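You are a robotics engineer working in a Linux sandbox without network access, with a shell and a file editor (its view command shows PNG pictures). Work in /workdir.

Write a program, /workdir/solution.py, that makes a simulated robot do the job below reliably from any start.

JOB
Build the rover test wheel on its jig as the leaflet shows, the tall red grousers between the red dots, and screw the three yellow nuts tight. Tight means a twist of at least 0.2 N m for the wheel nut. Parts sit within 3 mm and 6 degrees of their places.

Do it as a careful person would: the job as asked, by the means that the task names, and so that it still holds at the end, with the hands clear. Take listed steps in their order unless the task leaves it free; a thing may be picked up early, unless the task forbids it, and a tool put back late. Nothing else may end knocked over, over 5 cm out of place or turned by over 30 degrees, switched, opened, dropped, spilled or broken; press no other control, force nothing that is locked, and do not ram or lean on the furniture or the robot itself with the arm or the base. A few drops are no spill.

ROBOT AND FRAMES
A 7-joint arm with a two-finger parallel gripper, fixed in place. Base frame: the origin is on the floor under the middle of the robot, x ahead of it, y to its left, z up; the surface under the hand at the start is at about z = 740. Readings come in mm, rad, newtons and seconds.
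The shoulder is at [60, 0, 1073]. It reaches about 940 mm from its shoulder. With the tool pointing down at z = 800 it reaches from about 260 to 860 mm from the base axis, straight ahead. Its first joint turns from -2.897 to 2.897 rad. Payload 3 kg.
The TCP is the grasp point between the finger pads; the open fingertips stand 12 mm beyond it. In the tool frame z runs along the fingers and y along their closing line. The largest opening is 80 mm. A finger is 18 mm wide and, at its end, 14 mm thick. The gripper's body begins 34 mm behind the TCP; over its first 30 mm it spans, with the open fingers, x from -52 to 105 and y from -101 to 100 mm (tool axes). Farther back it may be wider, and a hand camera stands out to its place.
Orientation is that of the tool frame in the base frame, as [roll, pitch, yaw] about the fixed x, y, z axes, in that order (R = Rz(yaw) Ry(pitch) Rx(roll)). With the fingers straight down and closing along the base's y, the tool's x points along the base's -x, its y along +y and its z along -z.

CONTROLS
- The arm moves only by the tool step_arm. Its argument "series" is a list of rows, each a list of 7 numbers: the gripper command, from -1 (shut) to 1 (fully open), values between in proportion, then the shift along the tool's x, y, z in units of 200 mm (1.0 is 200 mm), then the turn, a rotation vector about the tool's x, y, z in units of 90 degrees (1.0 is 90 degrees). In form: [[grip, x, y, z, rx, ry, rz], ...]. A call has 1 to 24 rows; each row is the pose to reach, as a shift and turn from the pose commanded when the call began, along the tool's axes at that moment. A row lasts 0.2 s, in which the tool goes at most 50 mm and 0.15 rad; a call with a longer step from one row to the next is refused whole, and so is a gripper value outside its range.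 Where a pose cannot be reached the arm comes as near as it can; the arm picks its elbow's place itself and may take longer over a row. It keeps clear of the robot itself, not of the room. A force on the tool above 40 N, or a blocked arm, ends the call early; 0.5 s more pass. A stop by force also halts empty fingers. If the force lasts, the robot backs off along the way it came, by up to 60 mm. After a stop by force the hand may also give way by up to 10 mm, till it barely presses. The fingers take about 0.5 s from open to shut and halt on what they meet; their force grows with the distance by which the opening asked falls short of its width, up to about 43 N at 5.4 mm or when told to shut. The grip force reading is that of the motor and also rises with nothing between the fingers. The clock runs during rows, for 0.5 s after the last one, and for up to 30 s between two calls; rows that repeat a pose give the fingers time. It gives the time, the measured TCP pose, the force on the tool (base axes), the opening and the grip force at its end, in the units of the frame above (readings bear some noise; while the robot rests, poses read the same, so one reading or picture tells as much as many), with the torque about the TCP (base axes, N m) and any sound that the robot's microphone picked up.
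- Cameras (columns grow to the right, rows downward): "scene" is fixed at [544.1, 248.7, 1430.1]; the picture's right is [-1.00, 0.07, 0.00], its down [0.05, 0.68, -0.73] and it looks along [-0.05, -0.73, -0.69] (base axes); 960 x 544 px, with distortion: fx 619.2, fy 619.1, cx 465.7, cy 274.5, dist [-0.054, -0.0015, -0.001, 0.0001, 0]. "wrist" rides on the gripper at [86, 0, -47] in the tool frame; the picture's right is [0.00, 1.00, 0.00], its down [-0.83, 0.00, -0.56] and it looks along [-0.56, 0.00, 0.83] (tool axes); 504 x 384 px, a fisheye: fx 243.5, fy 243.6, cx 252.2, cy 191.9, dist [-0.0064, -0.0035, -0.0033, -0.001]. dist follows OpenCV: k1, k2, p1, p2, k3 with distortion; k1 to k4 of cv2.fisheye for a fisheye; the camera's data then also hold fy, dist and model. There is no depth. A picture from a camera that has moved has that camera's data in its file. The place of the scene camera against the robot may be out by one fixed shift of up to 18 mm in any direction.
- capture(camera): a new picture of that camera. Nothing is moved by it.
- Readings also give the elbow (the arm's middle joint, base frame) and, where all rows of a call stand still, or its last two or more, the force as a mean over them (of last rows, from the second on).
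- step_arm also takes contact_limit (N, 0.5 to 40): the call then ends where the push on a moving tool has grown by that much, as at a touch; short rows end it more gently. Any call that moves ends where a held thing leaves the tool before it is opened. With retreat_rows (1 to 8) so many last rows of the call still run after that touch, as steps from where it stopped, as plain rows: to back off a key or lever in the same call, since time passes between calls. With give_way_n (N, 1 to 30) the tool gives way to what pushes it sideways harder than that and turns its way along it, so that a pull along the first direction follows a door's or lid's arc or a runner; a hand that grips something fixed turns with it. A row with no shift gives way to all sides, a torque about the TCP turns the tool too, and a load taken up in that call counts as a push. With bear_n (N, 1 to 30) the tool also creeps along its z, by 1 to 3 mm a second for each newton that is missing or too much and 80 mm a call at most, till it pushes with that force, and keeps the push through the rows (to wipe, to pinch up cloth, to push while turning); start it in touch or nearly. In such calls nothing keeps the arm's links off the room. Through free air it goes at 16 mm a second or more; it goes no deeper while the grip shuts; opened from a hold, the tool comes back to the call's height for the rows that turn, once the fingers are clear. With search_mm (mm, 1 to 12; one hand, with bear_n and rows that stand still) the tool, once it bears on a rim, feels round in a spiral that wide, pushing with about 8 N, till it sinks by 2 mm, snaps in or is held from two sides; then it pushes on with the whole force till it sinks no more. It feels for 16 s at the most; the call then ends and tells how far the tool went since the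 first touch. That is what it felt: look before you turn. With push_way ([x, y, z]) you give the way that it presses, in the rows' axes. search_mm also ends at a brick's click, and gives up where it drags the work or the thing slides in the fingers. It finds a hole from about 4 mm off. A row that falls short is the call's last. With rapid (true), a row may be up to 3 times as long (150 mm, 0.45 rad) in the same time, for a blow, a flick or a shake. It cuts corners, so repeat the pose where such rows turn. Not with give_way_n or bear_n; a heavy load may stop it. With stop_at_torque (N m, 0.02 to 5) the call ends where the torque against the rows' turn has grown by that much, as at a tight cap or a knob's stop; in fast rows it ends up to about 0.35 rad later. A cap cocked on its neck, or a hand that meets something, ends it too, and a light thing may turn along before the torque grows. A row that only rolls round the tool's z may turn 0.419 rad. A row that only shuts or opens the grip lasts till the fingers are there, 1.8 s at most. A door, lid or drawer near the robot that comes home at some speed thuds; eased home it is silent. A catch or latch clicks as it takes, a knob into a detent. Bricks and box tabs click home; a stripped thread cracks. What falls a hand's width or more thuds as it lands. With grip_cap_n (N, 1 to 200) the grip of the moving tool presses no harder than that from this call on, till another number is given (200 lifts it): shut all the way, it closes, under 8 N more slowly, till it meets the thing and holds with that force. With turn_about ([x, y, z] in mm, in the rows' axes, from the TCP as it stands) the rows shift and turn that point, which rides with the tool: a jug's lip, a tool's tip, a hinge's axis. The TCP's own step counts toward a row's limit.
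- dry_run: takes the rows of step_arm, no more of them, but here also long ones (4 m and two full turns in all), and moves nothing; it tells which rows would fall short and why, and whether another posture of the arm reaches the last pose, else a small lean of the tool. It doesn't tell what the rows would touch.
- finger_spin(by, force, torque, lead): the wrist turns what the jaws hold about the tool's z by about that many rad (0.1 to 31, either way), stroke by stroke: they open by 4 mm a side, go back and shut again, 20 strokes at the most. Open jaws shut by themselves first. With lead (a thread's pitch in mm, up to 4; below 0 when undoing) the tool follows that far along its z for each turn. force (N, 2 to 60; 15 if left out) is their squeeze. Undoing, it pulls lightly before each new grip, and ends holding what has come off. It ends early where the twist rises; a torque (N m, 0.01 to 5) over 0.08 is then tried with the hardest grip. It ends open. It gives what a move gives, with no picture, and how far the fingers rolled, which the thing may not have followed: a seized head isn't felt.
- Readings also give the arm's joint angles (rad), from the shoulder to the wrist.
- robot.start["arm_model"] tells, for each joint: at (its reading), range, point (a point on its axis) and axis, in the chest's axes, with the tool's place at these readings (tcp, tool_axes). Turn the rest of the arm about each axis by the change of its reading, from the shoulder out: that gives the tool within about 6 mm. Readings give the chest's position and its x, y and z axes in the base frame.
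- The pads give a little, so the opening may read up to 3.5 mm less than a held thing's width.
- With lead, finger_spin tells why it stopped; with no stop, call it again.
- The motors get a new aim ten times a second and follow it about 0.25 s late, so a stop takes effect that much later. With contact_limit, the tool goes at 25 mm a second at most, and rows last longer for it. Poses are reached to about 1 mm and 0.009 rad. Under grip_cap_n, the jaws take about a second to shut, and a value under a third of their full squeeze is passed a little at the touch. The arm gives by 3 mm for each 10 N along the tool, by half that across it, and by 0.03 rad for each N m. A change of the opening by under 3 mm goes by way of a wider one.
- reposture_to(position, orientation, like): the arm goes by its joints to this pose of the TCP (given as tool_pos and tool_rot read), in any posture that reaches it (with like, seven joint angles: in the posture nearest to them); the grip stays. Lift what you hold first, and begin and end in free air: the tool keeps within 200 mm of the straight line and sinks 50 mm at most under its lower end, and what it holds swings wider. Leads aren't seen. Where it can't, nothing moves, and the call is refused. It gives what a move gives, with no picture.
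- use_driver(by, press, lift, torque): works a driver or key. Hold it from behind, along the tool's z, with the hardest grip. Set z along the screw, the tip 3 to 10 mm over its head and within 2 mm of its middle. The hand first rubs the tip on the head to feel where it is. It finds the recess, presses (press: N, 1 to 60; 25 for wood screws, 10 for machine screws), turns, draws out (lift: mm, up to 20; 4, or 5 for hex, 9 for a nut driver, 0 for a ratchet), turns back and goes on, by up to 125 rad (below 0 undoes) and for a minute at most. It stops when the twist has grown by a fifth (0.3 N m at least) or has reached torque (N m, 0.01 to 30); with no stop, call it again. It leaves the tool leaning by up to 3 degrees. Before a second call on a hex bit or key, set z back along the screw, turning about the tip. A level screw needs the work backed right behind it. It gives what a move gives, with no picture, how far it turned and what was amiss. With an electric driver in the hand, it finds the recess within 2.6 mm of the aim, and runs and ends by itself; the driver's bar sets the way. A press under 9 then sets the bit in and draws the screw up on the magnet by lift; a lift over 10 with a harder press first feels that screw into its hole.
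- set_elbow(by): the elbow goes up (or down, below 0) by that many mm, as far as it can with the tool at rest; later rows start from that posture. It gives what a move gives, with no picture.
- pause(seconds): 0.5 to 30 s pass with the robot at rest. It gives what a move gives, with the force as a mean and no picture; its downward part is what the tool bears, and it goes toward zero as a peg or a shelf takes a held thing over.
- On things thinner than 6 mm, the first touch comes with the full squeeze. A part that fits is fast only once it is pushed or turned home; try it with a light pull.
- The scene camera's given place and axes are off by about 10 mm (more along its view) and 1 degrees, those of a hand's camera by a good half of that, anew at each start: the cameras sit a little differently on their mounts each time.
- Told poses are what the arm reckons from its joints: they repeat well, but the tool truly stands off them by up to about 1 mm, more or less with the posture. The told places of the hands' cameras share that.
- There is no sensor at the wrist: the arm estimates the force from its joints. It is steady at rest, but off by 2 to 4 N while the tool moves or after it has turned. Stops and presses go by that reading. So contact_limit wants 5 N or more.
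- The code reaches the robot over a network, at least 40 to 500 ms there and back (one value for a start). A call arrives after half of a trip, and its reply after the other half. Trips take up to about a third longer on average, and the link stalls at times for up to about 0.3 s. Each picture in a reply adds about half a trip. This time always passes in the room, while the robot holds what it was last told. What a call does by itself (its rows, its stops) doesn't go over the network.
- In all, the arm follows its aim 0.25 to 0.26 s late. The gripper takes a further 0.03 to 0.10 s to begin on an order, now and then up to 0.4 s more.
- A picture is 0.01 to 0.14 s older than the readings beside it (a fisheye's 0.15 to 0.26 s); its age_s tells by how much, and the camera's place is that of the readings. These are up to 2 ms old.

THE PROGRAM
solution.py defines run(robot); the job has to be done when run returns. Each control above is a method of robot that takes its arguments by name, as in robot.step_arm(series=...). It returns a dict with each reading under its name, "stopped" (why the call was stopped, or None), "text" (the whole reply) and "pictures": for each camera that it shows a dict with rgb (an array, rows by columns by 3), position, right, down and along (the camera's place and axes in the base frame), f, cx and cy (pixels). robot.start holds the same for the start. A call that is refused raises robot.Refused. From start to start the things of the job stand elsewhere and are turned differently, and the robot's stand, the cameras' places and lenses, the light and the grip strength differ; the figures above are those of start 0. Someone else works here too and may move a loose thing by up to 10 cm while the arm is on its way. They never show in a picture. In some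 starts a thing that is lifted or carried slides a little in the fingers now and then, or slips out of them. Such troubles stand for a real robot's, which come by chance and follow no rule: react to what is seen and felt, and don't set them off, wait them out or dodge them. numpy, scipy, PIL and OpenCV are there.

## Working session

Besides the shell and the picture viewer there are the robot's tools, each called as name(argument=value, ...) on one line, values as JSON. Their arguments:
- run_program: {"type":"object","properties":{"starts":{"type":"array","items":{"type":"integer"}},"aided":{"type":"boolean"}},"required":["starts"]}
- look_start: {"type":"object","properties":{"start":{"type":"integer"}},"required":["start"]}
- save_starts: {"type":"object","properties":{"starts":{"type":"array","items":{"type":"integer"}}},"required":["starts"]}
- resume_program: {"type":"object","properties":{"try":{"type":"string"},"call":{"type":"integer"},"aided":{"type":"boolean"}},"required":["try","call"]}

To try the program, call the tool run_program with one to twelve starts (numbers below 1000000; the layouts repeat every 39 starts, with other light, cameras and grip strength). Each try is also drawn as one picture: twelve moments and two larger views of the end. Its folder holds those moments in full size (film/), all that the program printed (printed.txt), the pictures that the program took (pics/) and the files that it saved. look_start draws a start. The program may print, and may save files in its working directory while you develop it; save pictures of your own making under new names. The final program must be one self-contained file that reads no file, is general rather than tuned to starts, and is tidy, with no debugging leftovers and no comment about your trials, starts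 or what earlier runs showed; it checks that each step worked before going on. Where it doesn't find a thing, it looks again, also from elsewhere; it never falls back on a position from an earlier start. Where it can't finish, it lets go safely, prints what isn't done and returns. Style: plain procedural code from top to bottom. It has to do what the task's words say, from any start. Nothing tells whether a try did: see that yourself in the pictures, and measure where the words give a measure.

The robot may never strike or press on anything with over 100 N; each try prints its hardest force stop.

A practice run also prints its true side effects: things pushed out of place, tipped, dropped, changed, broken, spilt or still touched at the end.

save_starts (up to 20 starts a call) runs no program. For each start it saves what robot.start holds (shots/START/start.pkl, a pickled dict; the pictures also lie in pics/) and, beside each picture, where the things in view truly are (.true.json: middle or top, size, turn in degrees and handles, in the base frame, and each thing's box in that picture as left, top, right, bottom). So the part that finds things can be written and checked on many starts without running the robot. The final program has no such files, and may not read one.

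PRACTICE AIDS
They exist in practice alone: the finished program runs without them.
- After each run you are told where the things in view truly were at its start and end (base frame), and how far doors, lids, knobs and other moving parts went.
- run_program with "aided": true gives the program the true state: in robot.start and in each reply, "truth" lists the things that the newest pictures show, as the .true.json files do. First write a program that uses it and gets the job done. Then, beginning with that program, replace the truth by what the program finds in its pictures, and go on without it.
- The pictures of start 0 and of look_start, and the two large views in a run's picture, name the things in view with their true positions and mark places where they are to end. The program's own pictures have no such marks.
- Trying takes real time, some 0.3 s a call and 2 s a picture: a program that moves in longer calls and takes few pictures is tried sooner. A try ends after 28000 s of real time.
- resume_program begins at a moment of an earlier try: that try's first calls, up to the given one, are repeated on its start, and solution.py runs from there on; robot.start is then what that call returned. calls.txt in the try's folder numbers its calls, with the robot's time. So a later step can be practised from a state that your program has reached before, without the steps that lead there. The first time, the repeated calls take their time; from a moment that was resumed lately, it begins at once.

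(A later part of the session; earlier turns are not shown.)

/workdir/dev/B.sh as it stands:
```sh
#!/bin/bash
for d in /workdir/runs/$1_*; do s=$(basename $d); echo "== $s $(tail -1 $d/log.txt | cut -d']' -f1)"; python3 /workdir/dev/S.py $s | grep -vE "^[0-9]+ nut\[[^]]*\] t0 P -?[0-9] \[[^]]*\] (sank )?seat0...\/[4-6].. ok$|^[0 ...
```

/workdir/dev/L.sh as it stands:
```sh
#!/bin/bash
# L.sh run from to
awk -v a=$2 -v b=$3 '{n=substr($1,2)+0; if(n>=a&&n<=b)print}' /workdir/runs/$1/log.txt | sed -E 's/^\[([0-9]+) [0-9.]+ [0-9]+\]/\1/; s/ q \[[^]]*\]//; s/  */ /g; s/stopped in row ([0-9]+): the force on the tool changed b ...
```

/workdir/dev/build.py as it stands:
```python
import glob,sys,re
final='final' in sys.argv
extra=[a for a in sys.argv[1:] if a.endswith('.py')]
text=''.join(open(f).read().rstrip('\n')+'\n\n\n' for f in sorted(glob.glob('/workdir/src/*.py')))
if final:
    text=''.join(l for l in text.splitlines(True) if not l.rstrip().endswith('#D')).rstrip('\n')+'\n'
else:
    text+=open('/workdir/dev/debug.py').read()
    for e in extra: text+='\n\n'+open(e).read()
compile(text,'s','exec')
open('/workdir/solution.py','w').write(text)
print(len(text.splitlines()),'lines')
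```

```bash
cd /workdir; dev/B.sh 036 220 2>/dev/null | grep -vE "^plain|P -?[0-9]+ \[[^]]*\] (sank )?seat0.[0-9/.-]*( ok)?$" | head -90
```

```text
== 036_start54 [465 970.6 1499
302 nut[650 282 759] t0 P -0 [25 38 -0 16 573] SLIP311 LOST T:whee[599 367 753] t0 leads0.64 close[599 367 752] t0 p0 q0.47
== 036_start55 [452 1036.6 1446
117 low[466 485 767] t0 P 5 [26 38 0 36 549] hold *0.39[0 0 -0 -2] 0.39 0.43 0.40 0.40 ok
== 036_start56 [469 1111.7 1513
95 tall[675 41 768] t0 P 2 [3 16 0 -57 538] SLIP105 LOST T:tall[476 162 759] t90 leads0.52 close[476 161 758] t90 p-90 q0.64
== 036_start57 [458 1208.8 1972
41 rim[124 465 765] t0 P -0 [17 30 0 -70 406] 
== 036_start58 [495 1201.1 2081
312 nut[547 -124 759] t0 P -0 [25 38 0 26 426] conf0.27/0.00 LOST leads0.69 close[600 -105 759] t3 p2 q0.59
337 nut[600 -105 759] t3 P 0 [25 38 0 -8 471] hold 0.49 *0.69[-1 0 -0 4] 0.68 0.70 0.43 seat0.18/5.3 ok
== 036_start59 [442 1000.3 1327
== 036_start60 [443 968.5 1400
== 036_start61 [451 983.5 1511
114 low[576 382 767] t0 P 5 [26 38 0 42 559] conf0.43/0.39 hold *0.39[0 0 -1 -1] 0.42 0.49 0.46 0.46 ok
== 036_start62 [443 942.5 1229
135 low[315 543 767] t0 P 2 [3 16 -5 -17 513] hold 0.68 *0.79[0 -0 -1 2] 0.79 0.80 0.49 ok
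== 036_start63 [434 1026.3 1495
== 036_start64 [465 960.3 1269
40 rim[210 605 765] t0 P -0 [17 30 0 -100 580] T:slot[137 564 765] t0 conf0.03/0.03 LOST leads0.83 close[137 564 765] t0 p0 q0.82
== 036_start66 [635 1388.4 2091
0 - leads0.67 close[137 549 765] t0 p-0 q0.67
43 flange[356 418 751] t0 P 2 [28 40 0 63 436] hold 0.09 *0.65[-0 0 3 -1] 0.66 0.66 0.66 ok
84 tall[623 505 768] t0 P -0 [3 16 0 -51 677] hold 0.69 *0.78[-0 0 3 -2] 0.80 0.81 0.74 ok
196 low[656 463 767] t0 P -0 [3 16 0 -41 682] SLIP205 LOST T:low [437 396 744] t90 leads0.13 leads0.20 leads0.49 leads0.18 leads0.25 close[226 866 759] t90 p-90 q0.21 leads0.54 close[437 397 743] t90 p9 q0.60
288 low[437 397 743] t90 P- P- P 8 [45 58 0 36 472] T:whee[524 336 757] t68
305 low[280 432 744] t90 P- P 17 [26 38 45 -5 535] T:low [281 432 744] t90
319 low[240 452 763] t0 P -0 [3 16 0 124 398] T:low [240 452 762] t180
404 nut[470 362 759] t0 P -0 [25 38 0 61 468] conf0.00/0.00 LOST leads0.57 close[524 336 757] t70 p70 q0.57
426 nut[524 336 757] t70 P- P 12 [25 38 -24 65 599] hold 0.11 0.10 *0.57[1 0 -1 -1] 0.11 0.14
441 nut[240 472 753] t0 P -0 [25 38 0 -27 429] T:whee[239 473 753] t0 sank seat0.18/5.5 ok
```

```bash
cd /workdir && dev/L.sh 036_start66 288 302 150; dev/L.sh 036_start57 50 72 150 | grep -vE "^[0-9]+ \. .* op [0-9.]+ [0-9.]+ $"
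```

```text
288 close low [437.05 396.68 742.67] yaw 129.3 tilt 90.0 q 0.60 pitch 9
288 found low [437.05 396.68 742.67] yaw 129.3 tilt 90.0 q 0.60
288 ===== ['low [437.05 396.68 742.67] yaw 129.3 tilt 90.0 q 0.00']
289 . [464.7 397.4 970.6] F [1.3 -1.4 -1.2] op 79.6 0.1 
290 . [467.3 398.1 970.5] F [1.2 -1.1 -3.2] op 79.6 0.1 
290 plan low [437.05 396.68 742.67] yaw 129.3 tilt 90.0 q 0.00 cost inf None
290 plan low [437.05 396.68 742.67] yaw 129.3 tilt 90.0 q 0.00 cost inf None
290 plan low [437.05 396.68 742.67] yaw 129.3 tilt 90.0 q 0.00 cost 7.8 [ 45. 58. 0. 36. 472.]
291 . [443.2 390.8 855.6] F [0.4 -0.6 -0.7] op 57.6 0.1 
292 . [443.6 390.6 826.7] F [-0.3 -1.4 -0.8] op 57.6 0.1 
293 . [443.6 390.5 826.8] F [-0.2 -1.1 -0.9] op 57.6 0.0 
294 confirm low [436.76 396.7 742.47] yaw 129.7 tilt 90.0 q 0.49 [0.49 0.49 0.5 ] [ 0.05 -0.19 -0.11 0.01] [-0.03 0. -0.13 -0. ]
295 . [442.1 390.9 780.5] F [0.1 0.8 1.6] op 57.6 0.0 
296 . [442.1 390.9 780.6] F [0.1 0.9 1.5] op 57.6 0.1 
297 TRUE wheel nut [524.0 336.0 757.0] yaw 118.0 tilt 68 in tool [ 94.4 -28.1 23.9]
297 confirm low [436.53 396.9 742.05] yaw 129.6 tilt 90.0 q 0.50 [0.5 0.5 0.48] [ 0.41 -0.38 -0.07 0.05] [ 0.03 -0.01 -0.01 0. ]
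298 . [442.6 389.8 752.2] F [0.9 0.3 -0.7] op 57.4 0.1 TOUCH r17 
298 at grip [ 0.68 -0.15 -0.33 -0.03 0.06 -0.09]
299 . [442.6 389.8 752.2] F [0.6 -0.1 -1.0] op 43.9 31.0 
300 . [288.5 437.0 778.1] F [0.5 -1.5 -0.6] op 43.9 30.9 
301 . [288.0 437.0 778.1] F [0.3 -1.5 -0.7] op 43.9 30.4 
302 TRUE low grouser [281.0 432.0 770.0] yaw -150.0 tilt 90 in tool [-8.6 0.8 8.1]
302 hold *0.54 [-0.5 0.2 -0.2 0.5] 0.54 [-0. 0.2 -0.6 0.8] 0.55 [ 0.5 0.1 -1. 1.1] 0.50 [ 5.6 -0.1 6.3 -20. ] 0.83 [ 18. -0. -13.9 26.3]
51 confirm rim [121.99 466.58 764.65] yaw -64.3 tilt 0.2 q 0.75 [0.75 0.75 0.73] [-0.02 -0.15 0.02 -0.06] [-0.02 0. -0. -0. ]
52 at grip [ 0.38 0.06 0.45 -0.15 -0.05 0.39]
57 TRUE slotted rim [440.0 530.0 888.0] yaw -165.0 tilt 1 in tool [-0.1 51.6 20.1]
57 hold *0.72 [-0.1 -0.2 -0.1 0.5] 0.72 [-0.1 -0.2 -0.1 0.5] 0.72 [-0.1 -0.2 -0.1 0.5] 0.72 [-0.1 -0.2 -0.1 0.5] 0.72 [-0.1 -0.2 -0.1 0.5]
58 over [-0. -0.57 -0.27 0.25 -0.27 0.39] rise 0.0
60 . [490.1 518.7 871.3] F [-0.2 -0.5 -2.5] op 16.8 22.0 TOUCH r5 
61 . [490.0 518.3 823.2] F [-0.2 -0.3 -1.9] op 16.8 22.1 stopped in row 2: it sank and bears again or is held from two sides; the commanded pose is no
61 in [ 0.15 0.05 -0.83]
65 TRUE slotted rim [440.0 531.0 803.0] yaw -164.0 tilt 0 in tool [ 0.9 51.9 69.2]
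65 seated? rim home 0.71 [-0.07 -0.41 -0.57] high 0.71 [ 0.34 -0.13 -0.59 0.1 0.03 0.54] -> -0.6 mm
65 strict 0.71
65 ===== []
65 ===== ['tall [568.97 501.58 767.8 ] yaw 63.1 tilt 0.0 q 0.00']
65 plan tall [568.97 501.58 767.8 ] yaw 63.1 tilt 0.0 q 0.00 cost 7.1 [ 38. 50. 0. 60. 631.]
68 confirm tall [568.41 500.55 767.52] yaw 63.2 tilt 0.1 q 0.58 [0.58 0.57 0.59] [-1.17 -0. -0.28 0.16] [-0.04 -0.01 0.02 -0.03]
71 confirm tall [568.09 500.88 767.02] yaw 63.5 tilt 0.1 q 0.60 [0.6 0.6 0.59] [ 0.15 0.35 -0.5 0.3 ] [ 0.01 0.02 -0.02 0.01]
72 at grip [-0.45 0.29 0.72 -0.1 0.2 0.01]
```

```bash
cd /workdir && python3 dev/build.py final && wc -l solution.py && sed -n 1,420p solution.py
```

```text
1662 lines
1662 solution.py
"""Builds the rover test wheel on its jig.

Order of the leaflet: hub flange, slotted rim, three tall grousers, six low
grousers, keeper disc, three nuts.  Every thing is found by fitting a model of
its edges to the pictures of the hand camera, which is calibrated first.
Lengths are mm, angles degrees unless they are joint angles or rotation
vectors, and a pose is a 4 x 4 matrix in the base frame.
"""
import itertools

import cv2
import numpy as np
from numpy.linalg import inv, norm
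from scipy.ndimage import gaussian_filter1d
from scipy.optimize import least_squares
from scipy.spatial.transform import Rotation

TABLE = 740.0
SHOULDER = np.array([60.0, 0.0, 1073.0])
STUD_RADIUS = 32.0          # of the circle that the three studs stand on
STUD_TOP = 105.0            # heights over the foot of the jig
FLANGE_SEAT = 30.0
RIM_SEAT = 38.0
KEEPER_SEAT = 88.0
NUT_SEAT = 92.0
THREAD = 6.0                # a nut that rests on the thread stands this high over its seat
PITCH = 1.0
TORQUE = 0.35               # N m, to which the nuts are turned where the grip allows
TIGHT = 0.22                # N m, which they have to take; the job asks for 0.2
SLOT_BACK = 48.5            # from the rim's axis to the back of a grouser
SLOT_FLOOR = 5.0
LENGTH = {"tall": 37.5, "low": 25.5}
COUNT = {"flange": 1, "rim": 1, "tall": 3, "low": 6, "keeper": 1, "nut": 3}     # in the leaflet's order
NAMES = {"flange": "hub flange", "rim": "slotted rim", "tall": "tall grousers",
         "low": "low grousers", "keeper": "keeper disc", "nut": "tight wheel nuts"}

state = {}


# ---------------------------------------------------------------- poses

def frame(x=0.0, y=0.0, z=0.0, yaw=0.0, pitch=0.0, roll=0.0):
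    pose = np.eye(4)
    pose[:3, :3] = Rotation.from_euler("xyz", [roll, pitch, yaw], degrees=True).as_matrix()
    pose[:3, 3] = x, y, z
    return pose


def step_pose(step):
    """Pose (or poses) of a shift and a rotation vector."""
    step = np.asarray(step, float)
    pose = np.tile(np.eye(4), step.shape[:-1] + (1, 1))
    pose[..., :3, :3] = Rotation.from_rotvec(step[..., 3:]).as_matrix()
    pose[..., :3, 3] = step[..., :3]
    return pose


def step_between(a, b):
    """Shift and rotation vector from pose a to pose b, in the axes of a."""
    change = inv(a) @ b
    return np.r_[change[:3, 3], Rotation.from_matrix(change[:3, :3]).as_rotvec()]


def is_near(a, b, distance, angle):
    step = step_between(a, b)
    return norm(step[:3]) < distance and np.degrees(norm(step[3:])) < angle


def apply(pose, points):
    return points @ np.swapaxes(pose[..., :3, :3], -1, -2) + pose[..., None, :3, 3]


def shifted(pose, x=0.0, y=0.0, z=0.0):
    pose = pose.copy()
    pose[:3, 3] += x, y, z
    return pose


def unit(vectors):
    return vectors / (norm(vectors, axis=-1, keepdims=True) + 1e-9)


def heading(angle):
    return np.array([np.cos(np.radians(angle)), np.sin(np.radians(angle)), 0.0])


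def angle_of(vector):
    return np.degrees(np.arctan2(vector[1], vector[0]))


def wrap(angle, period=360.0):
    return (angle + period / 2) % period - period / 2


def tilt_of(pose):
    return np.degrees(np.arccos(np.clip(pose[2, 2], -1, 1)))


def spread(x, y, z, about_x, about_y, about_z):
    return np.r_[x, y, z, np.radians([about_x, about_y, about_z])]


# ---------------------------------------------------------------- models
# A solid is ("box", x0, x1, y0, y1, z0, z1) or ("tube", x, y, inner, outer, z0, z1).
# An edge sample is a row of point, tangent, the normals of its two faces and,
# for the outline of a cylinder, the signed radius.

def line_edge(a, b, normal, other_normal, gap):
    a, b = np.array(a, float), np.array(b, float)
    count = max(1, int(norm(b - a) / gap))
    return [np.r_[a + (b - a) * (k + 0.5) / count, unit(b - a), normal, other_normal, 0]
            for k in range(count)]


def circle_edge(x, y, z, radius, up, outward, gap):
    count = max(8, int(2 * np.pi * radius / gap))
    return [np.r_[[x, y, z] + radius * heading(a), heading(a + 90), 0, 0, up, outward * heading(a), 0]
            for a in np.arange(count) * 360 / count]


def solid_edges(solid, gap):
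    rows = []
    if solid[0] == "tube":
        _, x, y, inner, outer, low, high = solid
        rows += circle_edge(x, y, high, outer, 1, 1, gap) + circle_edge(x, y, low, outer, -1, 1, gap)
        if inner:
            rows += circle_edge(x, y, high, inner, 1, 0, gap) + circle_edge(x, y, low, inner, -1, 0, gap)
        for z in np.arange(low + gap, high - gap / 2, gap):
            rows += [np.r_[x, y, z, 0, 0, 1, np.zeros(6), side * outer] for side in (-1, 1)]
        return rows
    limits, axes = np.reshape(solid[1:], (3, 2)).astype(float), np.eye(3)
    for along, i, j in itertools.product(range(3), (0, 1), (0, 1)):
        u, v = (along + 1) % 3, (along + 2) % 3
        corner = axes[u] * limits[u, i] + axes[v] * limits[v, j]
        a, b = (corner + axes[along] * end for end in limits[along])
        rows += line_edge(a, b, axes[u] * (2 * i - 1), axes[v] * (2 * j - 1), gap)
    return rows


def distance_to(solids, points):
    """Distance of points from the solids, negative inside."""
    nearest = np.full(points.shape[:-1], np.inf)
    x, y, z = points[..., 0], points[..., 1], points[..., 2]
    for shape, a, b, c, d, low, high in solids:
        gaps = [np.maximum(low - z, z - high)]
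        if shape == "box":
            gaps += [np.maximum(a - x, x - b), np.maximum(c - y, y - d)]
        else:
            radius = np.hypot(x - a, y - b)
            gaps.append(np.maximum(c - radius, radius - d) if c else radius - d)
        outside = np.sqrt(sum(np.maximum(gap, 0) ** 2 for gap in gaps))
        nearest = np.minimum(nearest, outside + np.minimum(np.maximum.reduce(gaps), 0))
    return nearest


def skin_of(solids, gap):
    """Points at most gap apart all over the solids' surfaces."""
    points = []
    for shape, a, b, c, d, low, high in solids:
        spans = [(a, b), (c, d), (low, high)] if shape == "box" else [(c, d), (0, 2 * np.pi * d), (low, high)]
        u, v, z = np.meshgrid(*[np.linspace(first, last, int((last - first) / gap) + 2) for first, last in spans])
        if shape == "tube":
            u, v = a + u * np.cos(v / d), b + u * np.sin(v / d)
        outside = np.ones(z.shape, bool)
        outside[1:-1, 1:-1, 1:-1] = False
        points.append(np.column_stack([u[outside], v[outside], z[outside]]))
    return np.vstack(points)


def make_model(solids, gap, colour, turn, marks=(), rests=(np.eye(4),)):
    """turn is the smallest turn about z that maps the thing onto itself (0: any);
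    rests are the ways in which it can lie or lean, the upright one first."""
    edges = np.array([row for solid in solids for row in solid_edges(solid, gap)])
    for normal, other in ((6, 9), (9, 6)):
        beyond = edges[:, :3] + 0.2 * edges[:, normal:normal + 3] - 0.2 * edges[:, other:other + 3]
        above = beyond + 0.4 * edges[:, other:other + 3]
        flush = (distance_to(solids, beyond) < 0) & (distance_to(solids, above) > 0)
        edges = edges[~flush]
    hull = edges[edges[:, 12] == 0, :3]
    low, high = hull.min(0), hull.max(0)
    random = np.random.default_rng(0)
    body = random.uniform(low, high, (4000, 3))
    edges = random.permutation(np.vstack([edges, *marks]))
    return dict(solids=solids, edges=edges, marks=marks, hull=hull, skin=skin_of(solids, 1.8),
                body=body[distance_to(solids, body) < -0.4][:50], middle=(low + high) / 2,
                size=norm(high - low) / 2, colour=colour, turn=turn,
                rests=[shifted(rest, z=-(hull @ rest[2, :3]).min()) for rest in rests])


def hole_marks(z):
    return [circle_edge(*(STUD_RADIUS * heading(a))[:2], z, 3.35, 1, 0, 1.2) for a in (0, 120, 240)]


def rim_marks():
    up = [0, 0, 1]
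    outline = [(60, 1.8), (53.7, 1.8), (53.7, 5.35), (48.1, 5.35)]
    outline += [(r, -side) for r, side in reversed(outline)]
    marks = hole_marks(4.7)
    for a in range(0, 360, 40):
        corners = apply(frame(yaw=a), np.array([(r, side, 50.0) for r, side in outline]))
        marks += [line_edge(p, q, up, up, 2.5) for p, q in zip(corners, corners[1:])]
    for a, side in itertools.product((0, 120, 240), (-12.5, 12.5)):
        marks.append(circle_edge(*(52 * heading(a + side))[:2], 50.1, 3.1, 1, 0, 1.5))
    return marks


def leaflet_marks():
    front = [-1, 0, 0]
    return ([line_edge((0, y, 8), (0, y, 269), front, front, 14) for y in (-67, 67)]
            + [line_edge((0, -200, z), (0, 200, z), front, front, 14) for z in (94.5, 182.5, 269)])


def grouser_model(kind, colour):
    length = LENGTH[kind]
    droop = np.degrees(np.arctan2(3.3, length - 4.7))
    rests = [np.eye(4)] + [frame(pitch=pitch, roll=90) for pitch in (droop, -90, -12, -35, -60, 35, 60, 90)]
    return make_model([("box", 0, 4.7, -4.8, 4.8, 0, 45), ("box", 4.7, length, -1.5, 1.5, 0, 45)],
                      1.5, colour, 360, rests=rests)


def tipped(*angles):
    return [frame(pitch=angle) for angle in angles]


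MODELS = {
    "jig": make_model(
        [("box", -65, 65, -65, 65, 0, 6), ("tube", 0, 0, 0, 41.3, 6, 29.3)]
        + [("tube", *(STUD_RADIUS * heading(a))[:2], 0, 2.9, 29.3, STUD_TOP) for a in (0, 120, 240)]
        + [("tube", x, y, 0, 4, 6, 9) for x in (-55, 55) for y in (-55, 55)], 4, None, 360),
    "board": make_model([("box", -140, 140, -80, 80, 0, 6)], 7, "grey", 180),
    "clip": make_model([("box", 6.5, 22, -5.5, 5.5, 0, 10)], 4, None, 360),
    "leaflet": make_model([("box", 0, 3, -210, 210, 0, 300)], 14, None, 360, leaflet_marks(),
                          [frame(z=3.5, pitch=30)]),
    "flange": make_model([("tube", 0, 0, 0, 41, 0, 8), ("tube", 0, 0, 0, 13.8, 8, 22.5)],
                         4, "blue", 120, hole_marks(8), tipped(0, 15, 35, 58, 80, 120, 155, 180)),
    "rim": make_model([("tube", 0, 0, 43.3, 60.1, 0, 50), ("tube", 0, 0, 14.4, 43.3, 0, 4.7)],
                      5, None, 120, rim_marks(), tipped(0, 10, 25)),
    "keeper": make_model([("tube", 0, 0, 0, 57.9, 0, 4.2), ("tube", 0, 0, 0, 12.4, 4.2, 16.5)],
                         4, "green", 120, hole_marks(4.2), tipped(0, 15, 35)),
    "tall": grouser_model("tall", "red"),
    "low": grouser_model("low", "black"),
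    "nut": make_model([("tube", 0, 0, 3.1, 6.7, 0, 13.8), ("tube", 0, 0, 3.1, 12.2, 13.8, 25.6)],
                      2, "yellow", 0, rests=tipped(0, 68, 90, 180)),
}
CLIPS = [frame(x, y, 6) for x in (-46, 21, 88) for y in (-52, 0, 52)]
CAMERA = frame(85.7, 0, -46.6, pitch=-34.23) @ frame(yaw=90)


def hand_solids(opening):
    """The hand in the tool frame: six boxes of the fingers, then body, wrist, plug and camera."""
    half = opening / 2
    solids = []
    for inner, outer, width, back, front in ((0, 14, 9, -6, 12), (6, 19, 10, -14, -6), (8, 25, 10.5, -34, -14)):
        solids += [("box", -width, width, half + inner, half + outer, back, front),
                   ("box", -width, width, -half - outer, -half - inner, back, front)]
    return solids + [("box", -22, 22, -102, 102, -105, -34), ("tube", 0, 0, 0, 55, -280, -105),
                     ("box", -52, 33, -32, 32, -105, -44),
                     ("box", 70, 100, -16, 16, -80, -53), ("box", 70, 112, -16, 16, -90, -63)]


def middle_of(kind, pose):
    return pose[..., :3, :3] @ MODELS[kind]["middle"] + pose[..., :3, 3]


def twins(kind, pose):
    """All the poses in which the thing looks and fits the same."""
    if kind in LENGTH:
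        return [pose, pose @ frame(z=45, roll=180)]
    return [pose @ frame(yaw=a) for a in range(0, 360, MODELS[kind]["turn"] or 15)]


def misfit(kind, pose, wanted):
    """Distance and angle between two poses of a thing."""
    distance = norm(middle_of(kind, pose) - middle_of(kind, wanted))
    if kind == "nut":
        return distance, tilt_of(inv(wanted) @ pose)
    return distance, min(np.degrees(norm(step_between(wanted, twin)[3:])) for twin in twins(kind, pose))


# ---------------------------------------------------------------- pictures

def project(view, points):
    local = (points - view["camera"][:3, 3]) @ view["camera"][:3, :3]
    radius = np.hypot(local[..., 0], local[..., 1]) + 1e-9
    k = view["dist"]
    if view["fisheye"]:
        a = np.minimum(np.arctan2(radius, local[..., 2]), 1.5)
        a2 = a * a
        reach = a * (1 + a2 * (k[0] + a2 * (k[1] + a2 * (k[2] + a2 * k[3]))))
    else:
        a = np.minimum(radius / np.maximum(local[..., 2], 1e-3), 1.5)
        reach = a * (1 + a * a * (k[0] + a * a * k[1]))
    return local[..., :2] * (reach / radius)[..., None] * view["f"] + view["c"]


def pixels_at(image, places):
    column = np.clip(places[..., 0] + 0.5, 0, image.shape[1] - 1).astype(int)
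    row = np.clip(places[..., 1] + 0.5, 0, image.shape[0] - 1).astype(int)
    return image[row, column]


def edge_field(image, blur, floor):
    """Per pixel, the direction of the gradient as a doubled angle, of length near 1 on clear edges."""
    smooth = cv2.GaussianBlur(image, (0, 0), blur)
    gx, gy = (cv2.Sobel(smooth, cv2.CV_32F, *order) / 8 for order in ((1, 0), (0, 1)))
    xx, yy, xy = (gx * gx).sum(2), (gy * gy).sum(2), (gx * gy).sum(2)
    floor = floor * (0.5 + smooth.mean(2) / 100)
    return np.dstack([xx - yy, 2 * xy]) / (xx + yy + floor ** 2)[..., None]


def colour_map(view, colour):
    """Per pixel, from 0 to 1, how well it has the colour."""
    if colour not in view:
        image = cv2.GaussianBlur(view["image"], (0, 0), 0.8) / view["white"]
        hue, saturation, value = cv2.split(cv2.cvtColor(image + 0.03, cv2.COLOR_RGB2HSV))
        if colour == "grey":
            fit = np.clip((0.8 - value) / 0.2, 0, 1)
        elif colour == "black":
            around = cv2.morphologyEx(value, cv2.MORPH_CLOSE, np.ones((91, 91), np.uint8))
            fit = np.clip((0.85 - value / around) / 0.35, 0, 1) * np.clip((0.5 - saturation) / 0.15, 0, 1)
        else:
            middle, width = {"red": (0, 20), "yellow": (47, 20), "green": (130, 40), "blue": (218, 35)}[colour]
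            fit = np.clip((width - abs(wrap(hue - middle))) / 8, 0, 1) * np.clip((saturation - 0.2) / 0.15, 0, 1)
        view[colour] = fit.astype(np.float32)
    return view[colour]


def told_camera(picture):
    pose = frame(*picture["position"])
    axes = np.column_stack([picture["right"], picture["down"], picture["along"]])
    pose[:3, :3] = Rotation.from_matrix(axes).as_matrix()
    return pose


def mount_view(view):
    """Places a view of the hand camera by the present calibration, and masks the hand in it."""
    view["tool"] = shifted(view["told"], *-state["camera_shift"]) @ inv(CAMERA)
    view["camera"] = view["tool"] @ CAMERA @ step_pose(state["mount"])
    rows, columns = np.indices(view["free"].shape)
    hand = (np.hypot(columns - view["c"][0], rows - view["c"][1]) > 1.01 * view["f"][0]).astype(np.uint8)
    for solid in hand_solids(view["opening"])[:7]:
        outline = apply(view["tool"], np.array(solid_edges(solid, 4))[:, :3])
        hull = cv2.convexHull(project(view, outline).astype(np.int32))
        if solid[4] - solid[3] < 100:
            cv2.fillConvexPoly(hand, hull, 1)
    front = project(view, apply(view["tool"], np.array([(22.0, y, -34) for y in range(-102, 103, 12)])))
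    cv2.fillPoly(hand, [np.vstack([front, [front[-1, 0], 999], [front[0, 0], 999]]).astype(np.int32)], 1)
    margin = 7 if state["mount"].any() else 41
    view["free"][3:-3, 3:-3] = 1 - cv2.dilate(hand, np.ones((margin, margin), np.uint8))[3:-3, 3:-3]


def make_view(picture, opening):
    image = picture["rgb"].astype(np.float32)
    pale = image[(image.min(2) > 0.72 * image.max(2)) & (image.max(2) > 60)]
    white = np.median(pale, axis=0) if len(pale) > 500 else np.full(3, 120.0)
    view = dict(image=image, white=white.astype(np.float32), field=edge_field(image, 1.0, 2.5),
                free=np.zeros(image.shape[:2], np.float32), told=told_camera(picture),
                camera=told_camera(picture), opening=opening, fisheye=picture["model"] == "fisheye",
                f=np.array([picture["f"], picture["fy"]]), c=np.array([picture["cx"], picture["cy"]]),
                dist=picture["dist"])
    view["free"][3:-3, 3:-3] = 1
    if view["fisheye"]:
        mount_view(view)
    return view


# ---------------------------------------------------------------- fitting models to pictures

def facing_edges(edges, eye):
    """Places of the edge samples for an eye (or eyes) in the model's frame, and which of them face it."""
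    rays = eye[..., None, :] - edges[:, :3]
    facing = ((rays * edges[:, 6:9]).sum(-1) > 0) | ((rays * edges[:, 9:12]).sum(-1) > 0) | (edges[:, 12] != 0)
    sideways = unit(rays[..., [1, 0, 2]] * [-1, 1, 0])
    return edges[:, :3] + edges[:, 12:] * sideways, facing


def visible_edges(kind, pose, eye, others=()):
    """Points and tangents, in the model's frame, of the edges that nothing hides from the eye."""
    model = MODELS[kind]
    eye = apply(inv(pose), eye)[0]
    points, facing = facing_edges(model["edges"], eye)
    points, tangents = points[facing], model["edges"][facing, 3:6]
    steps = np.r_[1.2:12:1.2, 12:100:2.5]
    rays = points[:, None] + unit(eye - points)[:, None] * steps[:, None]
    clear = distance_to(model["solids"], rays).min(1) > -0.25
    for other in others:
        shape = MODELS[other["kind"]]
        apart = norm(middle_of(other["kind"], other["pose"]) - middle_of(kind, pose))
        if apart < model["size"] + shape["size"] + 90:
            clear &= distance_to(shape["solids"], apply(inv(other["pose"]) @ pose, rays[:, 2:])).min(1) > -0.4
    return points[clear], tangents[clear]


def edge_normals(view, points, tangents):
    places = project(view, points)
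    along = unit(project(view, points + 0.2 * tangents) - places)
    return places, along[..., ::-1] * [-1, 1]


def agreement(field, normals):
    nx, ny = normals[..., 0], normals[..., 1]
    return field[..., 0] * (nx * nx - ny * ny) + field[..., 1] * 2 * nx * ny


def colour_share(kind, poses, view):
    model = MODELS[kind]
    places = project(view, apply(poses, model["body"]))
    free = pixels_at(view["free"], places)
    return (pixels_at(colour_map(view, model["colour"]), places) * free).sum(-1) / (free.sum(-1) + 1)


def quick_score(kind, poses, views, marks_only=False):
    """How well each of many poses fits the views; hidden edges are only roughly left out."""
    edges = np.vstack(MODELS[kind]["marks"]) if marks_only else MODELS[kind]["edges"][:160]
    total = np.zeros(len(poses))
    for view in views:
        points, facing = facing_edges(edges, apply(inv(poses), view["camera"][None, :3, 3])[:, 0])
        places, normals = edge_normals(view, apply(poses, points), edges[:, 3:6] @ poses[:, :3, :3].swapaxes(1, 2))
        counted = facing * pixels_at(view["free"], places)
        total += (agreement(pixels_at(view["field"], places), normals) * counted).sum(1) / (counted.sum(1) + 15)
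```

```bash
cd /workdir && sed -n 420,840p solution.py
```

```text
        total += (agreement(pixels_at(view["field"], places), normals) * counted).sum(1) / (counted.sum(1) + 15)
        if MODELS[kind]["colour"]:
            total += 0.5 * colour_share(kind, poses, view)
    return total / len(views)


def anneal(kind, pose, views, reach, pivot, count):
    """Random search about a pose, over steps of about reach in the pivot's frame."""
    random = np.random.default_rng(1)
    best = np.zeros((1, 6))
    for scale, number, keep in ((1, 3 * count, 30), (0.4, count, 20), (0.2, count, 10), (0.1, count, 5), (0.05, count, 1)):
        steps = best[random.integers(len(best), size=number)] + random.uniform(-1, 1, (number, 6)) * reach * scale
        steps = np.vstack([best, steps])
        scores = quick_score(kind, pivot @ step_pose(steps) @ inv(pivot) @ pose, views)
        best = steps[np.argsort(-scores)[:keep]]
    return best[0]


def match_edges(view, pose, points, tangents, window):
    """Looks across each edge sample, window pixels either way, for the edge in the picture."""
    places, normals = edge_normals(view, apply(pose, points), tangents @ pose[:3, :3].T)
    inside = pixels_at(view["free"], places) > 0
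    points, places, normals = points[inside], places[inside], normals[inside]
    if not len(points):
        return dict(view=view, points=points, places=places, normals=normals, weights=np.zeros(0))
    offsets = np.arange(-window - 1.5, window + 1.51, 0.25)
    line = (places[:, None] + offsets[:, None] * normals[:, None]).astype(np.float32)
    along = (normals[:, None, ::-1] * [-1, 1]).astype(np.float32)
    profile = sum(cv2.remap(view["image"], line + k * along, None, cv2.INTER_CUBIC,
                            borderMode=cv2.BORDER_REPLICATE) for k in (-1, 0, 1)) / 3
    slope = norm(gaussian_filter1d(profile, 2.2, axis=1, order=1), axis=2)[:, 5:-5] * 4
    offsets = offsets[6:-6]
    before, here, after = slope[:, :-2], slope[:, 1:-1], slope[:, 2:]
    peaks = np.sqrt(here) * (here >= before) * (here > after) * np.exp(-(offsets / window) ** 2)
    at = np.arange(len(points)), peaks.argmax(1)
    fraction = (before[at] - after[at]) / (2 * (before[at] - 2 * here[at] + after[at]) - 1e-9)
    places = places + normals * (offsets[at[1]] + 0.25 * np.clip(fraction, -1, 1))[:, None]
    weights = np.clip(1.5 * agreement(pixels_at(view["field"], places), normals) - 0.3, 0, 1) * (peaks[at] > 0)
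    return dict(view=view, points=points, places=places, normals=normals, weights=weights)


def edge_errors(match, poses):
    return ((project(match["view"], apply(poses, match["points"])) - match["places"]) * match["normals"]).sum(-1)


def fit(kind, pose, views, reach, others=(), pivot=None, effort=300):
    """Best pose within about reach of the given one, and how well the pictures bear it out.

    reach is in the axes of pivot, by default the base's axes at the thing's middle;
    effort is the size of the random search that goes first."""
    if pivot is None:
        pivot = frame(*middle_of(kind, pose))
    local = inv(pivot) @ pose
    step = anneal(kind, pose, views, reach, pivot, effort) if effort else np.zeros(6)
    probes = np.diag(spread(0.05, 0.05, 0.05, 0.05, 0.05, 0.05))
    prior = np.diag(1 / (reach + 1e-6) ** 2)
    pose = pivot @ step_pose(step) @ local
    edges = [visible_edges(kind, pose, view["camera"][:3, 3], others) for view in views]
    for window in (4, 3, 2, 1.5, 1.5):
        matches = [match_edges(view, pose, *seen, window) for view, seen in zip(views, edges)]
        weights = np.concatenate([match["weights"] for match in matches])
        for _ in range(3):
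            poses = pivot @ step_pose(np.vstack([step, step + probes])) @ local
            errors = np.concatenate([edge_errors(match, poses) for match in matches], axis=1)
            slopes = (errors[1:] - errors[0]) / probes.diagonal()[:, None]
            trusted = slopes * weights / (1 + (errors[0] / (0.3 * window)) ** 2)
            step = step - np.linalg.solve(trusted @ slopes.T + prior, trusted @ errors[0] + prior @ step)
        pose = pivot @ step_pose(step) @ local
    edge_share = (weights * np.exp(-(errors[0] / 1.0) ** 2)).sum() / (len(weights) + 10)
    colour = np.mean([colour_share(kind, pose, view) for view in views]) if MODELS[kind]["colour"] else 1.0
    return dict(kind=kind, pose=pose, quality=edge_share * min(1.0, colour / 0.6), step=step, matches=matches)


def scrutinised(found):
    """The fit, marked down if only one of several views, one half of the thing or edges of one direction bear it out."""
    shares, evenness = [], []
    most = max(len(match["normals"]) for match in found["matches"])
    for match in found["matches"]:
        normals, front = match["normals"], match["points"][:, 0] > MODELS[found["kind"]]["middle"][0]
        if len(normals) > most / 2:
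            support = match["weights"] * np.exp(-edge_errors(match, found["pose"]) ** 2) + 1e-3
            shares.append(min(1.2 * support.mean(), 2 * (support[front].sum() + 1) / (front.sum() + 1)))
            ratio = np.linalg.det(normals.T * support @ normals) / np.linalg.det(normals.T @ normals + np.eye(2) / 2)
            evenness.append(np.sqrt(abs(ratio)) / support.mean())
    if not shares:
        return found
    quality = min(found["quality"], np.median(shares)) * min(1, np.average(evenness, weights=shares) / 0.7)
    return dict(found, quality=quality)


def from_above(views, ground, colour=None):
    """The edge field (or a colour's map) on a level grid of points, as a mean over the views."""
    total, seen = 0, 0.5
    for view in views:
        places = cv2.resize(project(view, cv2.resize(ground, (150, 150))).astype(np.float32), ground.shape[:2])
        free = cv2.remap(view["free"], places, None, cv2.INTER_NEAREST)[..., None]
        if colour:
            layer = cv2.remap(colour_map(view, colour), places, None, cv2.INTER_LINEAR)[..., None]
        else:
            layer = edge_field(cv2.remap(view["image"], places, None, cv2.INTER_LINEAR), 0.9, 4.0)
        total, seen = total + layer * free, seen + free
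    return total / seen


def sweep(kind, rest, views, centre, radius, count):
    """The count likeliest places of a thing that lies in the pose rest, within radius of centre."""
    model = MODELS[kind]
    cell = np.clip(model["size"] / 20, 1.5, 4)
    half, border = int(radius / cell), int(model["size"] / cell) + 2
    ticks = np.arange(-half - border, half + border + 1) * cell
    ground = np.dstack([*np.meshgrid(ticks + centre[0], ticks + centre[1]), np.zeros((len(ticks),) * 2)])
    rest = shifted(rest, *-middle_of(kind, rest)[:2], TABLE)
    points, tangents = visible_edges(kind, rest, np.array([0, 0, TABLE + 1000.0]))
    points, tangents = apply(rest, points), tangents @ rest[:3, :3].T
    level = abs(tangents[:, 2]) < 0.9
    points, normals = points[level][:90], unit(tangents[level][:90, [1, 0, 2]] * [-1, 1, 0])
    body = apply(rest, model["body"][:25])
    heights = np.round(points[:, 2] / (2 * cell))
    fields = {height: cv2.split(from_above(views, ground + [0, 0, points[heights == height, 2].mean()]))
              for height in set(heights)}
    if model["colour"]:
        tint = from_above(views, ground + [0, 0, body[:, 2].mean()], model["colour"])[..., 0]

    def window(image, point):
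        column, row = np.round(point[:2] / cell).astype(int) + border
        return image[row:row + 2 * half + 1, column:column + 2 * half + 1]

    best = np.full((2 * half + 1,) * 2, -1, np.float32)
    best_yaw = np.zeros_like(best)
    turn = max(model["turn"], 1) if abs(rest[2, 2]) > 0.99 else 360
    for yaw in np.arange(0, turn, np.degrees(2 * cell / model["size"])):
        turned = frame(yaw=yaw)
        score = np.zeros_like(best)
        for point, (nx, ny, _), height in zip(apply(turned, points), apply(turned, normals), heights):
            for part, share in zip(fields[height], (nx * nx - ny * ny, 2 * nx * ny)):
                cv2.scaleAdd(window(part, point), share / len(points), score, score)
        for point in apply(turned, body) if model["colour"] else ():
            cv2.scaleAdd(window(tint, point), 0.6 / len(body), score, score)
        best_yaw[score > best] = yaw
        best = np.maximum(best, score)
    poses = []
    for _ in range(count):
        row, column = np.unravel_index(best.argmax(), best.shape)
        poses.append(frame(*ground[row + border, column + border], yaw=best_yaw[row, column]) @ rest)
        cv2.circle(best, (int(column), int(row)), int(min(20, 0.7 * model["size"]) / cell), -1, -1)
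    return poses


def best_of(fits):
    return max(fits, key=lambda found: found["quality"])


def aim_point(view):
    """Where the camera's axis meets the table."""
    camera = view["camera"]
    return camera[:3, 3] + camera[:3, 2] * (TABLE - camera[2, 3]) / camera[2, 2]


def spot_jig(view, centre, radius):
    """The jig in a view whose camera is only roughly placed."""
    reach = spread(6, 6, 10, 1, 1, 4)
    plate = best_of(fit("jig", pose, [view], reach) for pose in sweep("jig", np.eye(4), [view], centre, radius, 3))
    return best_of(fit("jig", plate["pose"] @ frame(yaw=yaw), [view], reach / 2) for yaw in (0, 90, 180, 270))


def solve_mount(pose, matches):
    """Sets the hand camera's mount so that one level pose of the jig agrees with all views; returns that pose."""
    pose = frame(*pose[:2, 3], TABLE, angle_of(pose[:, 0]))
    prior = np.r_[spread(10, 10, 10, 1, 1, 1), spread(50, 50, 0.1, 0.01, 0.01, 20)]

    def errors(numbers):
        rows = [0.3 * numbers / prior]
        for match in matches:
            match["view"]["camera"] = match["view"]["tool"] @ CAMERA @ step_pose(numbers[:6])
            rows.append(edge_errors(match, pose @ step_pose(numbers[6:])) * np.sqrt(match["weights"]))
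        return np.concatenate(rows)

    numbers = least_squares(errors, np.r_[state["mount"], np.zeros(6)], x_scale=prior).x
    numbers = least_squares(errors, numbers, x_scale=prior, loss="soft_l1", f_scale=0.4).x
    state["mount"] = numbers[:6]
    return pose @ step_pose(numbers[6:])


def calibrate(views, centre):
    """Finds how the hand camera sits on its mount from views of the jig; returns the jig."""
    sights = [spot_jig(view, centre, 60) for view in views]
    jig = best_of(sights)
    sights = [s for s in sights if s["quality"] > 0.6 * jig["quality"] and misfit("jig", s["pose"], jig["pose"])[1] < 10]
    for reach in (spread(4, 4, 4, 1, 1, 2), spread(1, 1, 1, 0.2, 0.2, 0.5), spread(1, 1, 1, 0.2, 0.2, 0.5)):
        pose = solve_mount(jig["pose"], [sight["matches"][0] for sight in sights if sight["quality"] > 0.3])
        for view in views:
            mount_view(view)
        sights = [fit("jig", pose, [view], reach, effort=300 if reach[0] > 2 else 0) for view in views]
    return fit("jig", pose, views, spread(1, 1, 0, 0, 0, 1), effort=0)


# ---------------------------------------------------------------- the arm

DOWN = frame(pitch=180)
WRIST_MIDDLE = 48           # the hand's yaw against the arm with the last joint in the middle of its range
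ROUND_THE_MAST = [(140, 540, 1100, 30), (185, 500, 1150, 90), (185, 130, 1330, 90), (60, 130, 1330, 60)]


def azimuth_of(point):
    return wrap(angle_of(point - SHOULDER) - 30) + 30


def wrist_of(tool):
    head = tool[:3, 3] - 207 * tool[:3, 2]
    return head + 88 * unit(np.cross(np.cross(tool[:3, 2], SHOULDER - head), tool[:3, 2]))


def stretch_of(tool):
    """Distance from the shoulder to the wrist; the straight arm spans 719 mm."""
    return norm(wrist_of(tool) - SHOULDER)


def drawn_in(tool, stretch):
    """The pose, moved toward the robot as far as it takes to keep within that stretch."""
    while stretch_of(tool) > stretch:
        tool = shifted(tool, *-3 * heading(azimuth_of(tool[:3, 3])))
    return tool


def tool_numbers(tool):
    """Position, lean from straight down as a rotation vector, the yaw at which the
    wrist is in the middle of its range, and the twist from there."""
    lean = unit(np.cross([0, 0, -1], tool[:3, 2])) * np.arccos(np.clip(-tool[2, 2], -1, 1))
    yaw = angle_of(Rotation.from_rotvec(-lean).apply(-tool[:3, 0]))
    middle = azimuth_of(tool[:3, 3] - 207 * tool[:3, 2]) + WRIST_MIDDLE
    return np.r_[tool[:3, 3], lean, middle, wrap(yaw - middle)]


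def tool_from(numbers):
    return step_pose(numbers[:6]) @ frame(yaw=numbers[6] + numbers[7]) @ DOWN


def path_through(waypoints, stride=45.0, turn=0.14):
    """Poses at most stride mm and turn rad apart that turn the wrist the way it can go."""
    poses = []
    for start, end in zip(waypoints, waypoints[1:]):
        a, b = tool_numbers(start), tool_numbers(end)
        angle = norm(b[3:6] - a[3:6]) + np.radians(abs((b - a)[6:].sum()))
        count = int(max(norm(b[:3] - a[:3]) / stride, angle / turn)) + 1
        poses += [tool_from(a + (b - a) * (k + 1) / count) for k in range(count)]
    return poses


def record(reply, aim=None):
    """Keeps the readings, and the pose that the arm is told to hold, from which the next rows count."""
    roll, pitch, yaw = np.degrees(reply["tool_rot"])
    tool = frame(*reply["tool_pos"], yaw, pitch, roll)
    if aim is not None and "on the row's line" in (reply["stopped"] or ""):
        aim[:3, 3] = tool[:3, 3]
    elif reply["stopped"]:
        aim = None
    state["aim"] = aim if aim is not None and is_near(tool, aim, 4, 1) else tool.copy()
    state.update(tool=tool, opening=reply["opening"], joints=reply["joint angles"])
    return reply


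def steps_to(start, poses):
    """Steps from the start to each pose of a path; their rotation vectors run on beyond half a turn."""
    steps = [np.zeros(6)]
    for pose in poses:
        step = step_between(start, pose)
        other = step - 2 * np.pi * np.r_[0, 0, 0, unit(step[3:])]
        steps.append(min(step, other, key=lambda way: norm((way - steps[-1])[3:])))
    return steps[1:]


def rows_of(steps):
    """One row for each step (a shift and a rotation vector from the present pose)."""
    return [[float(v) for v in (state["grip"] / 40 - 1, *step[:3] / 200, *step[3:] / (np.pi / 2))] for step in steps]


def send(steps, **options):
    return record(state["robot"].step_arm(series=rows_of(steps), **options), state["aim"] @ step_pose(steps[-1]))


def can_reach(*waypoints):
    """Asks the robot whether its joints allow the way through these poses."""
    steps = steps_to(state["aim"], path_through([state["aim"], *waypoints], 100, 0.7))
    try:
        return "fall short" not in state["robot"].dry_run(series=rows_of(steps))["text"]
    except state["robot"].Refused:
        return False


def move(*waypoints, stride=45.0, turn=0.14, rest=0, **options):
    """Goes through the waypoints and stays for rest rows. Tells whether nothing stopped it."""
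    poses = path_through([state["aim"], *waypoints], stride, turn)
    poses += poses[-1:] * rest
    start = state["aim"]
    for first in range(0, len(poses), 22):
        batch = poses[first:first + 22]
        reply = send(steps_to(start, batch), **options)
        start = batch[-1]
        if reply["stopped"] or not is_near(state["tool"], start, 8, 3):
            return False
    return True


def ease_to(tool, limit, stride=5.0):
    """A slow move that makes up for the arm's lag and ends at a touch. Tells whether it got there."""
    state["aim"][:3, 3] = state["tool"][:3, 3]
    return move(tool, stride=stride, rest=1, contact_limit=limit)


def reposture(tool):
    """Goes to the pose by the joints, with the elbow in the arm's upright plane."""
    like = [np.radians(azimuth_of(tool[:3, 3])), 0.4, 0, 1.8, 0, 1, -np.radians(tool_numbers(tool)[7] + WRIST_MIDDLE)]
    try:
        record(state["robot"].reposture_to(position=tool[:3, 3].tolist(), like=[float(v) for v in like],
                                           orientation=Rotation.from_matrix(tool[:3, :3]).as_euler("xyz").tolist()))
    except state["robot"].Refused:
        return False
    return True


def unfold(tool):
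    """First move of the arm. If the forearm is hooked behind the mast on the robot's own stand,
    the hand is led back round the mast and over the shoulder."""
    if not reposture(tool) and azimuth_of(state["tool"][:3, 3]) > 100:
        move(*[frame(*(SHOULDER + radius * heading(azimuth))[:2], height, yaw) @ DOWN
               for azimuth, radius, height, yaw in ROUND_THE_MAST])
        reposture(tool)
    move(tool, rest=1)


def set_grip(opening):
    state["grip"] = min(opening, 80.0)
    send(np.zeros((1, 6)))


def look(camera="wrist"):
    """A picture, once the arm has come to rest."""
    send(np.zeros((1, 6)))
    reply = state["robot"].capture(camera=camera)
    return make_view(reply["pictures"][camera], state["opening"])


def view_pose(point, turn, distance, lean=0.0):
    """Tool pose from which the hand camera has the point well in view; at turn 0 it looks away from the robot."""
    slant = np.radians(22)
    spot = CAMERA[:3, 3] + distance * np.array([-np.sin(slant), 0, np.cos(slant)])
    return drawn_in(frame(*point, yaw=azimuth_of(point) + turn, pitch=lean) @ DOWN @ frame(*-spot), 700)


# ---------------------------------------------------------------- finding the things
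# state["things"] lists all that is known, each as a dict with kind, pose and seat;
# seat is None till the thing is part of the wheel.

FAINT, FOUND, SURE = 0.24, 0.3, 0.45        # qualities of a fit: worth a look, good enough, beyond doubt


def things_of(kind):
    return [thing for thing in state["things"] if thing["kind"] == kind]


def all_but(thing):
    return [other for other in state["things"] if other is not thing]


def is_loose(thing):
    return thing["seat"] is None


def jig_pose():
    return things_of("jig")[0]["pose"]


def missing(kind):
    return COUNT.get(kind, 1) - len(things_of(kind))


def views_of(kind, pose, views):
    """The three nearest of the views that show the place."""
    body = apply(pose, MODELS[kind]["body"])
    shares = [pixels_at(view["free"], project(view, body)).mean() for view in views]
    showing = [view for view, share in zip(views, shares) if share >= 0.7 * max(shares)]
    return sorted(showing, key=lambda view: norm(view["camera"][:3, 3] - body.mean(0)))[:3]


def fit_resting(kind, pose, views, others, effort=300):
    """Fits a thing that rests near the given pose, and finds how its holes and dots are turned."""
    views = views_of(kind, pose, views)
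    reach = spread(4, 4, 0.3, 0.1, 0.1, min(300 / MODELS[kind]["size"], 12))
    if kind == "nut" and abs(pose[2, 2]) > 0.99:
        reach[5] = 0
    found = fit(kind, pose, views, reach, others, effort=effort)
    if MODELS[kind]["turn"] == 120:
        poses = np.array([found["pose"] @ frame(yaw=yaw) for yaw in range(-60, 60)])
        pose = poses[quick_score(kind, poses, views, marks_only=True).argmax()]
        found = fit(kind, pose, views, reach, others, effort=0)
    return found


def level_at(points):
    """Height of what a thing rests on at these points: the table, the board or the foot of the jig."""
    gaps = [distance_to(MODELS[plate["kind"]]["solids"], apply(inv(plate["pose"]), points) * [1, 1, 0] + [0, 0, 3])
            for plate in things_of("board") + things_of("jig")]
    return TABLE + 6 * (np.min(gaps, axis=0) < -2)


def gap_under(kind, pose):
    points = apply(pose, MODELS[kind]["hull"])
    return (points[:, 2] - level_at(points)).min()


def fit_leaning(kind, pose, views, others):
    """Like fit_resting, but the thing may be propped up by something."""
    flat = fit_resting(kind, pose, views, others, effort=60)
    pose = fit(kind, flat["pose"], views, spread(2, 2, 4, 9, 9, 4), others, effort=100)["pose"]
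    gap = gap_under(kind, pose)
    propped = fit_resting(kind, shifted(pose, z=-gap if gap < 2 else 0), views, others, effort=0)
    is_flat = gap_under(kind, flat["pose"]) > -2.5 and flat["quality"] > 0.85 * propped["quality"]
    return flat if is_flat else propped


def overlaps(thing, other):
```

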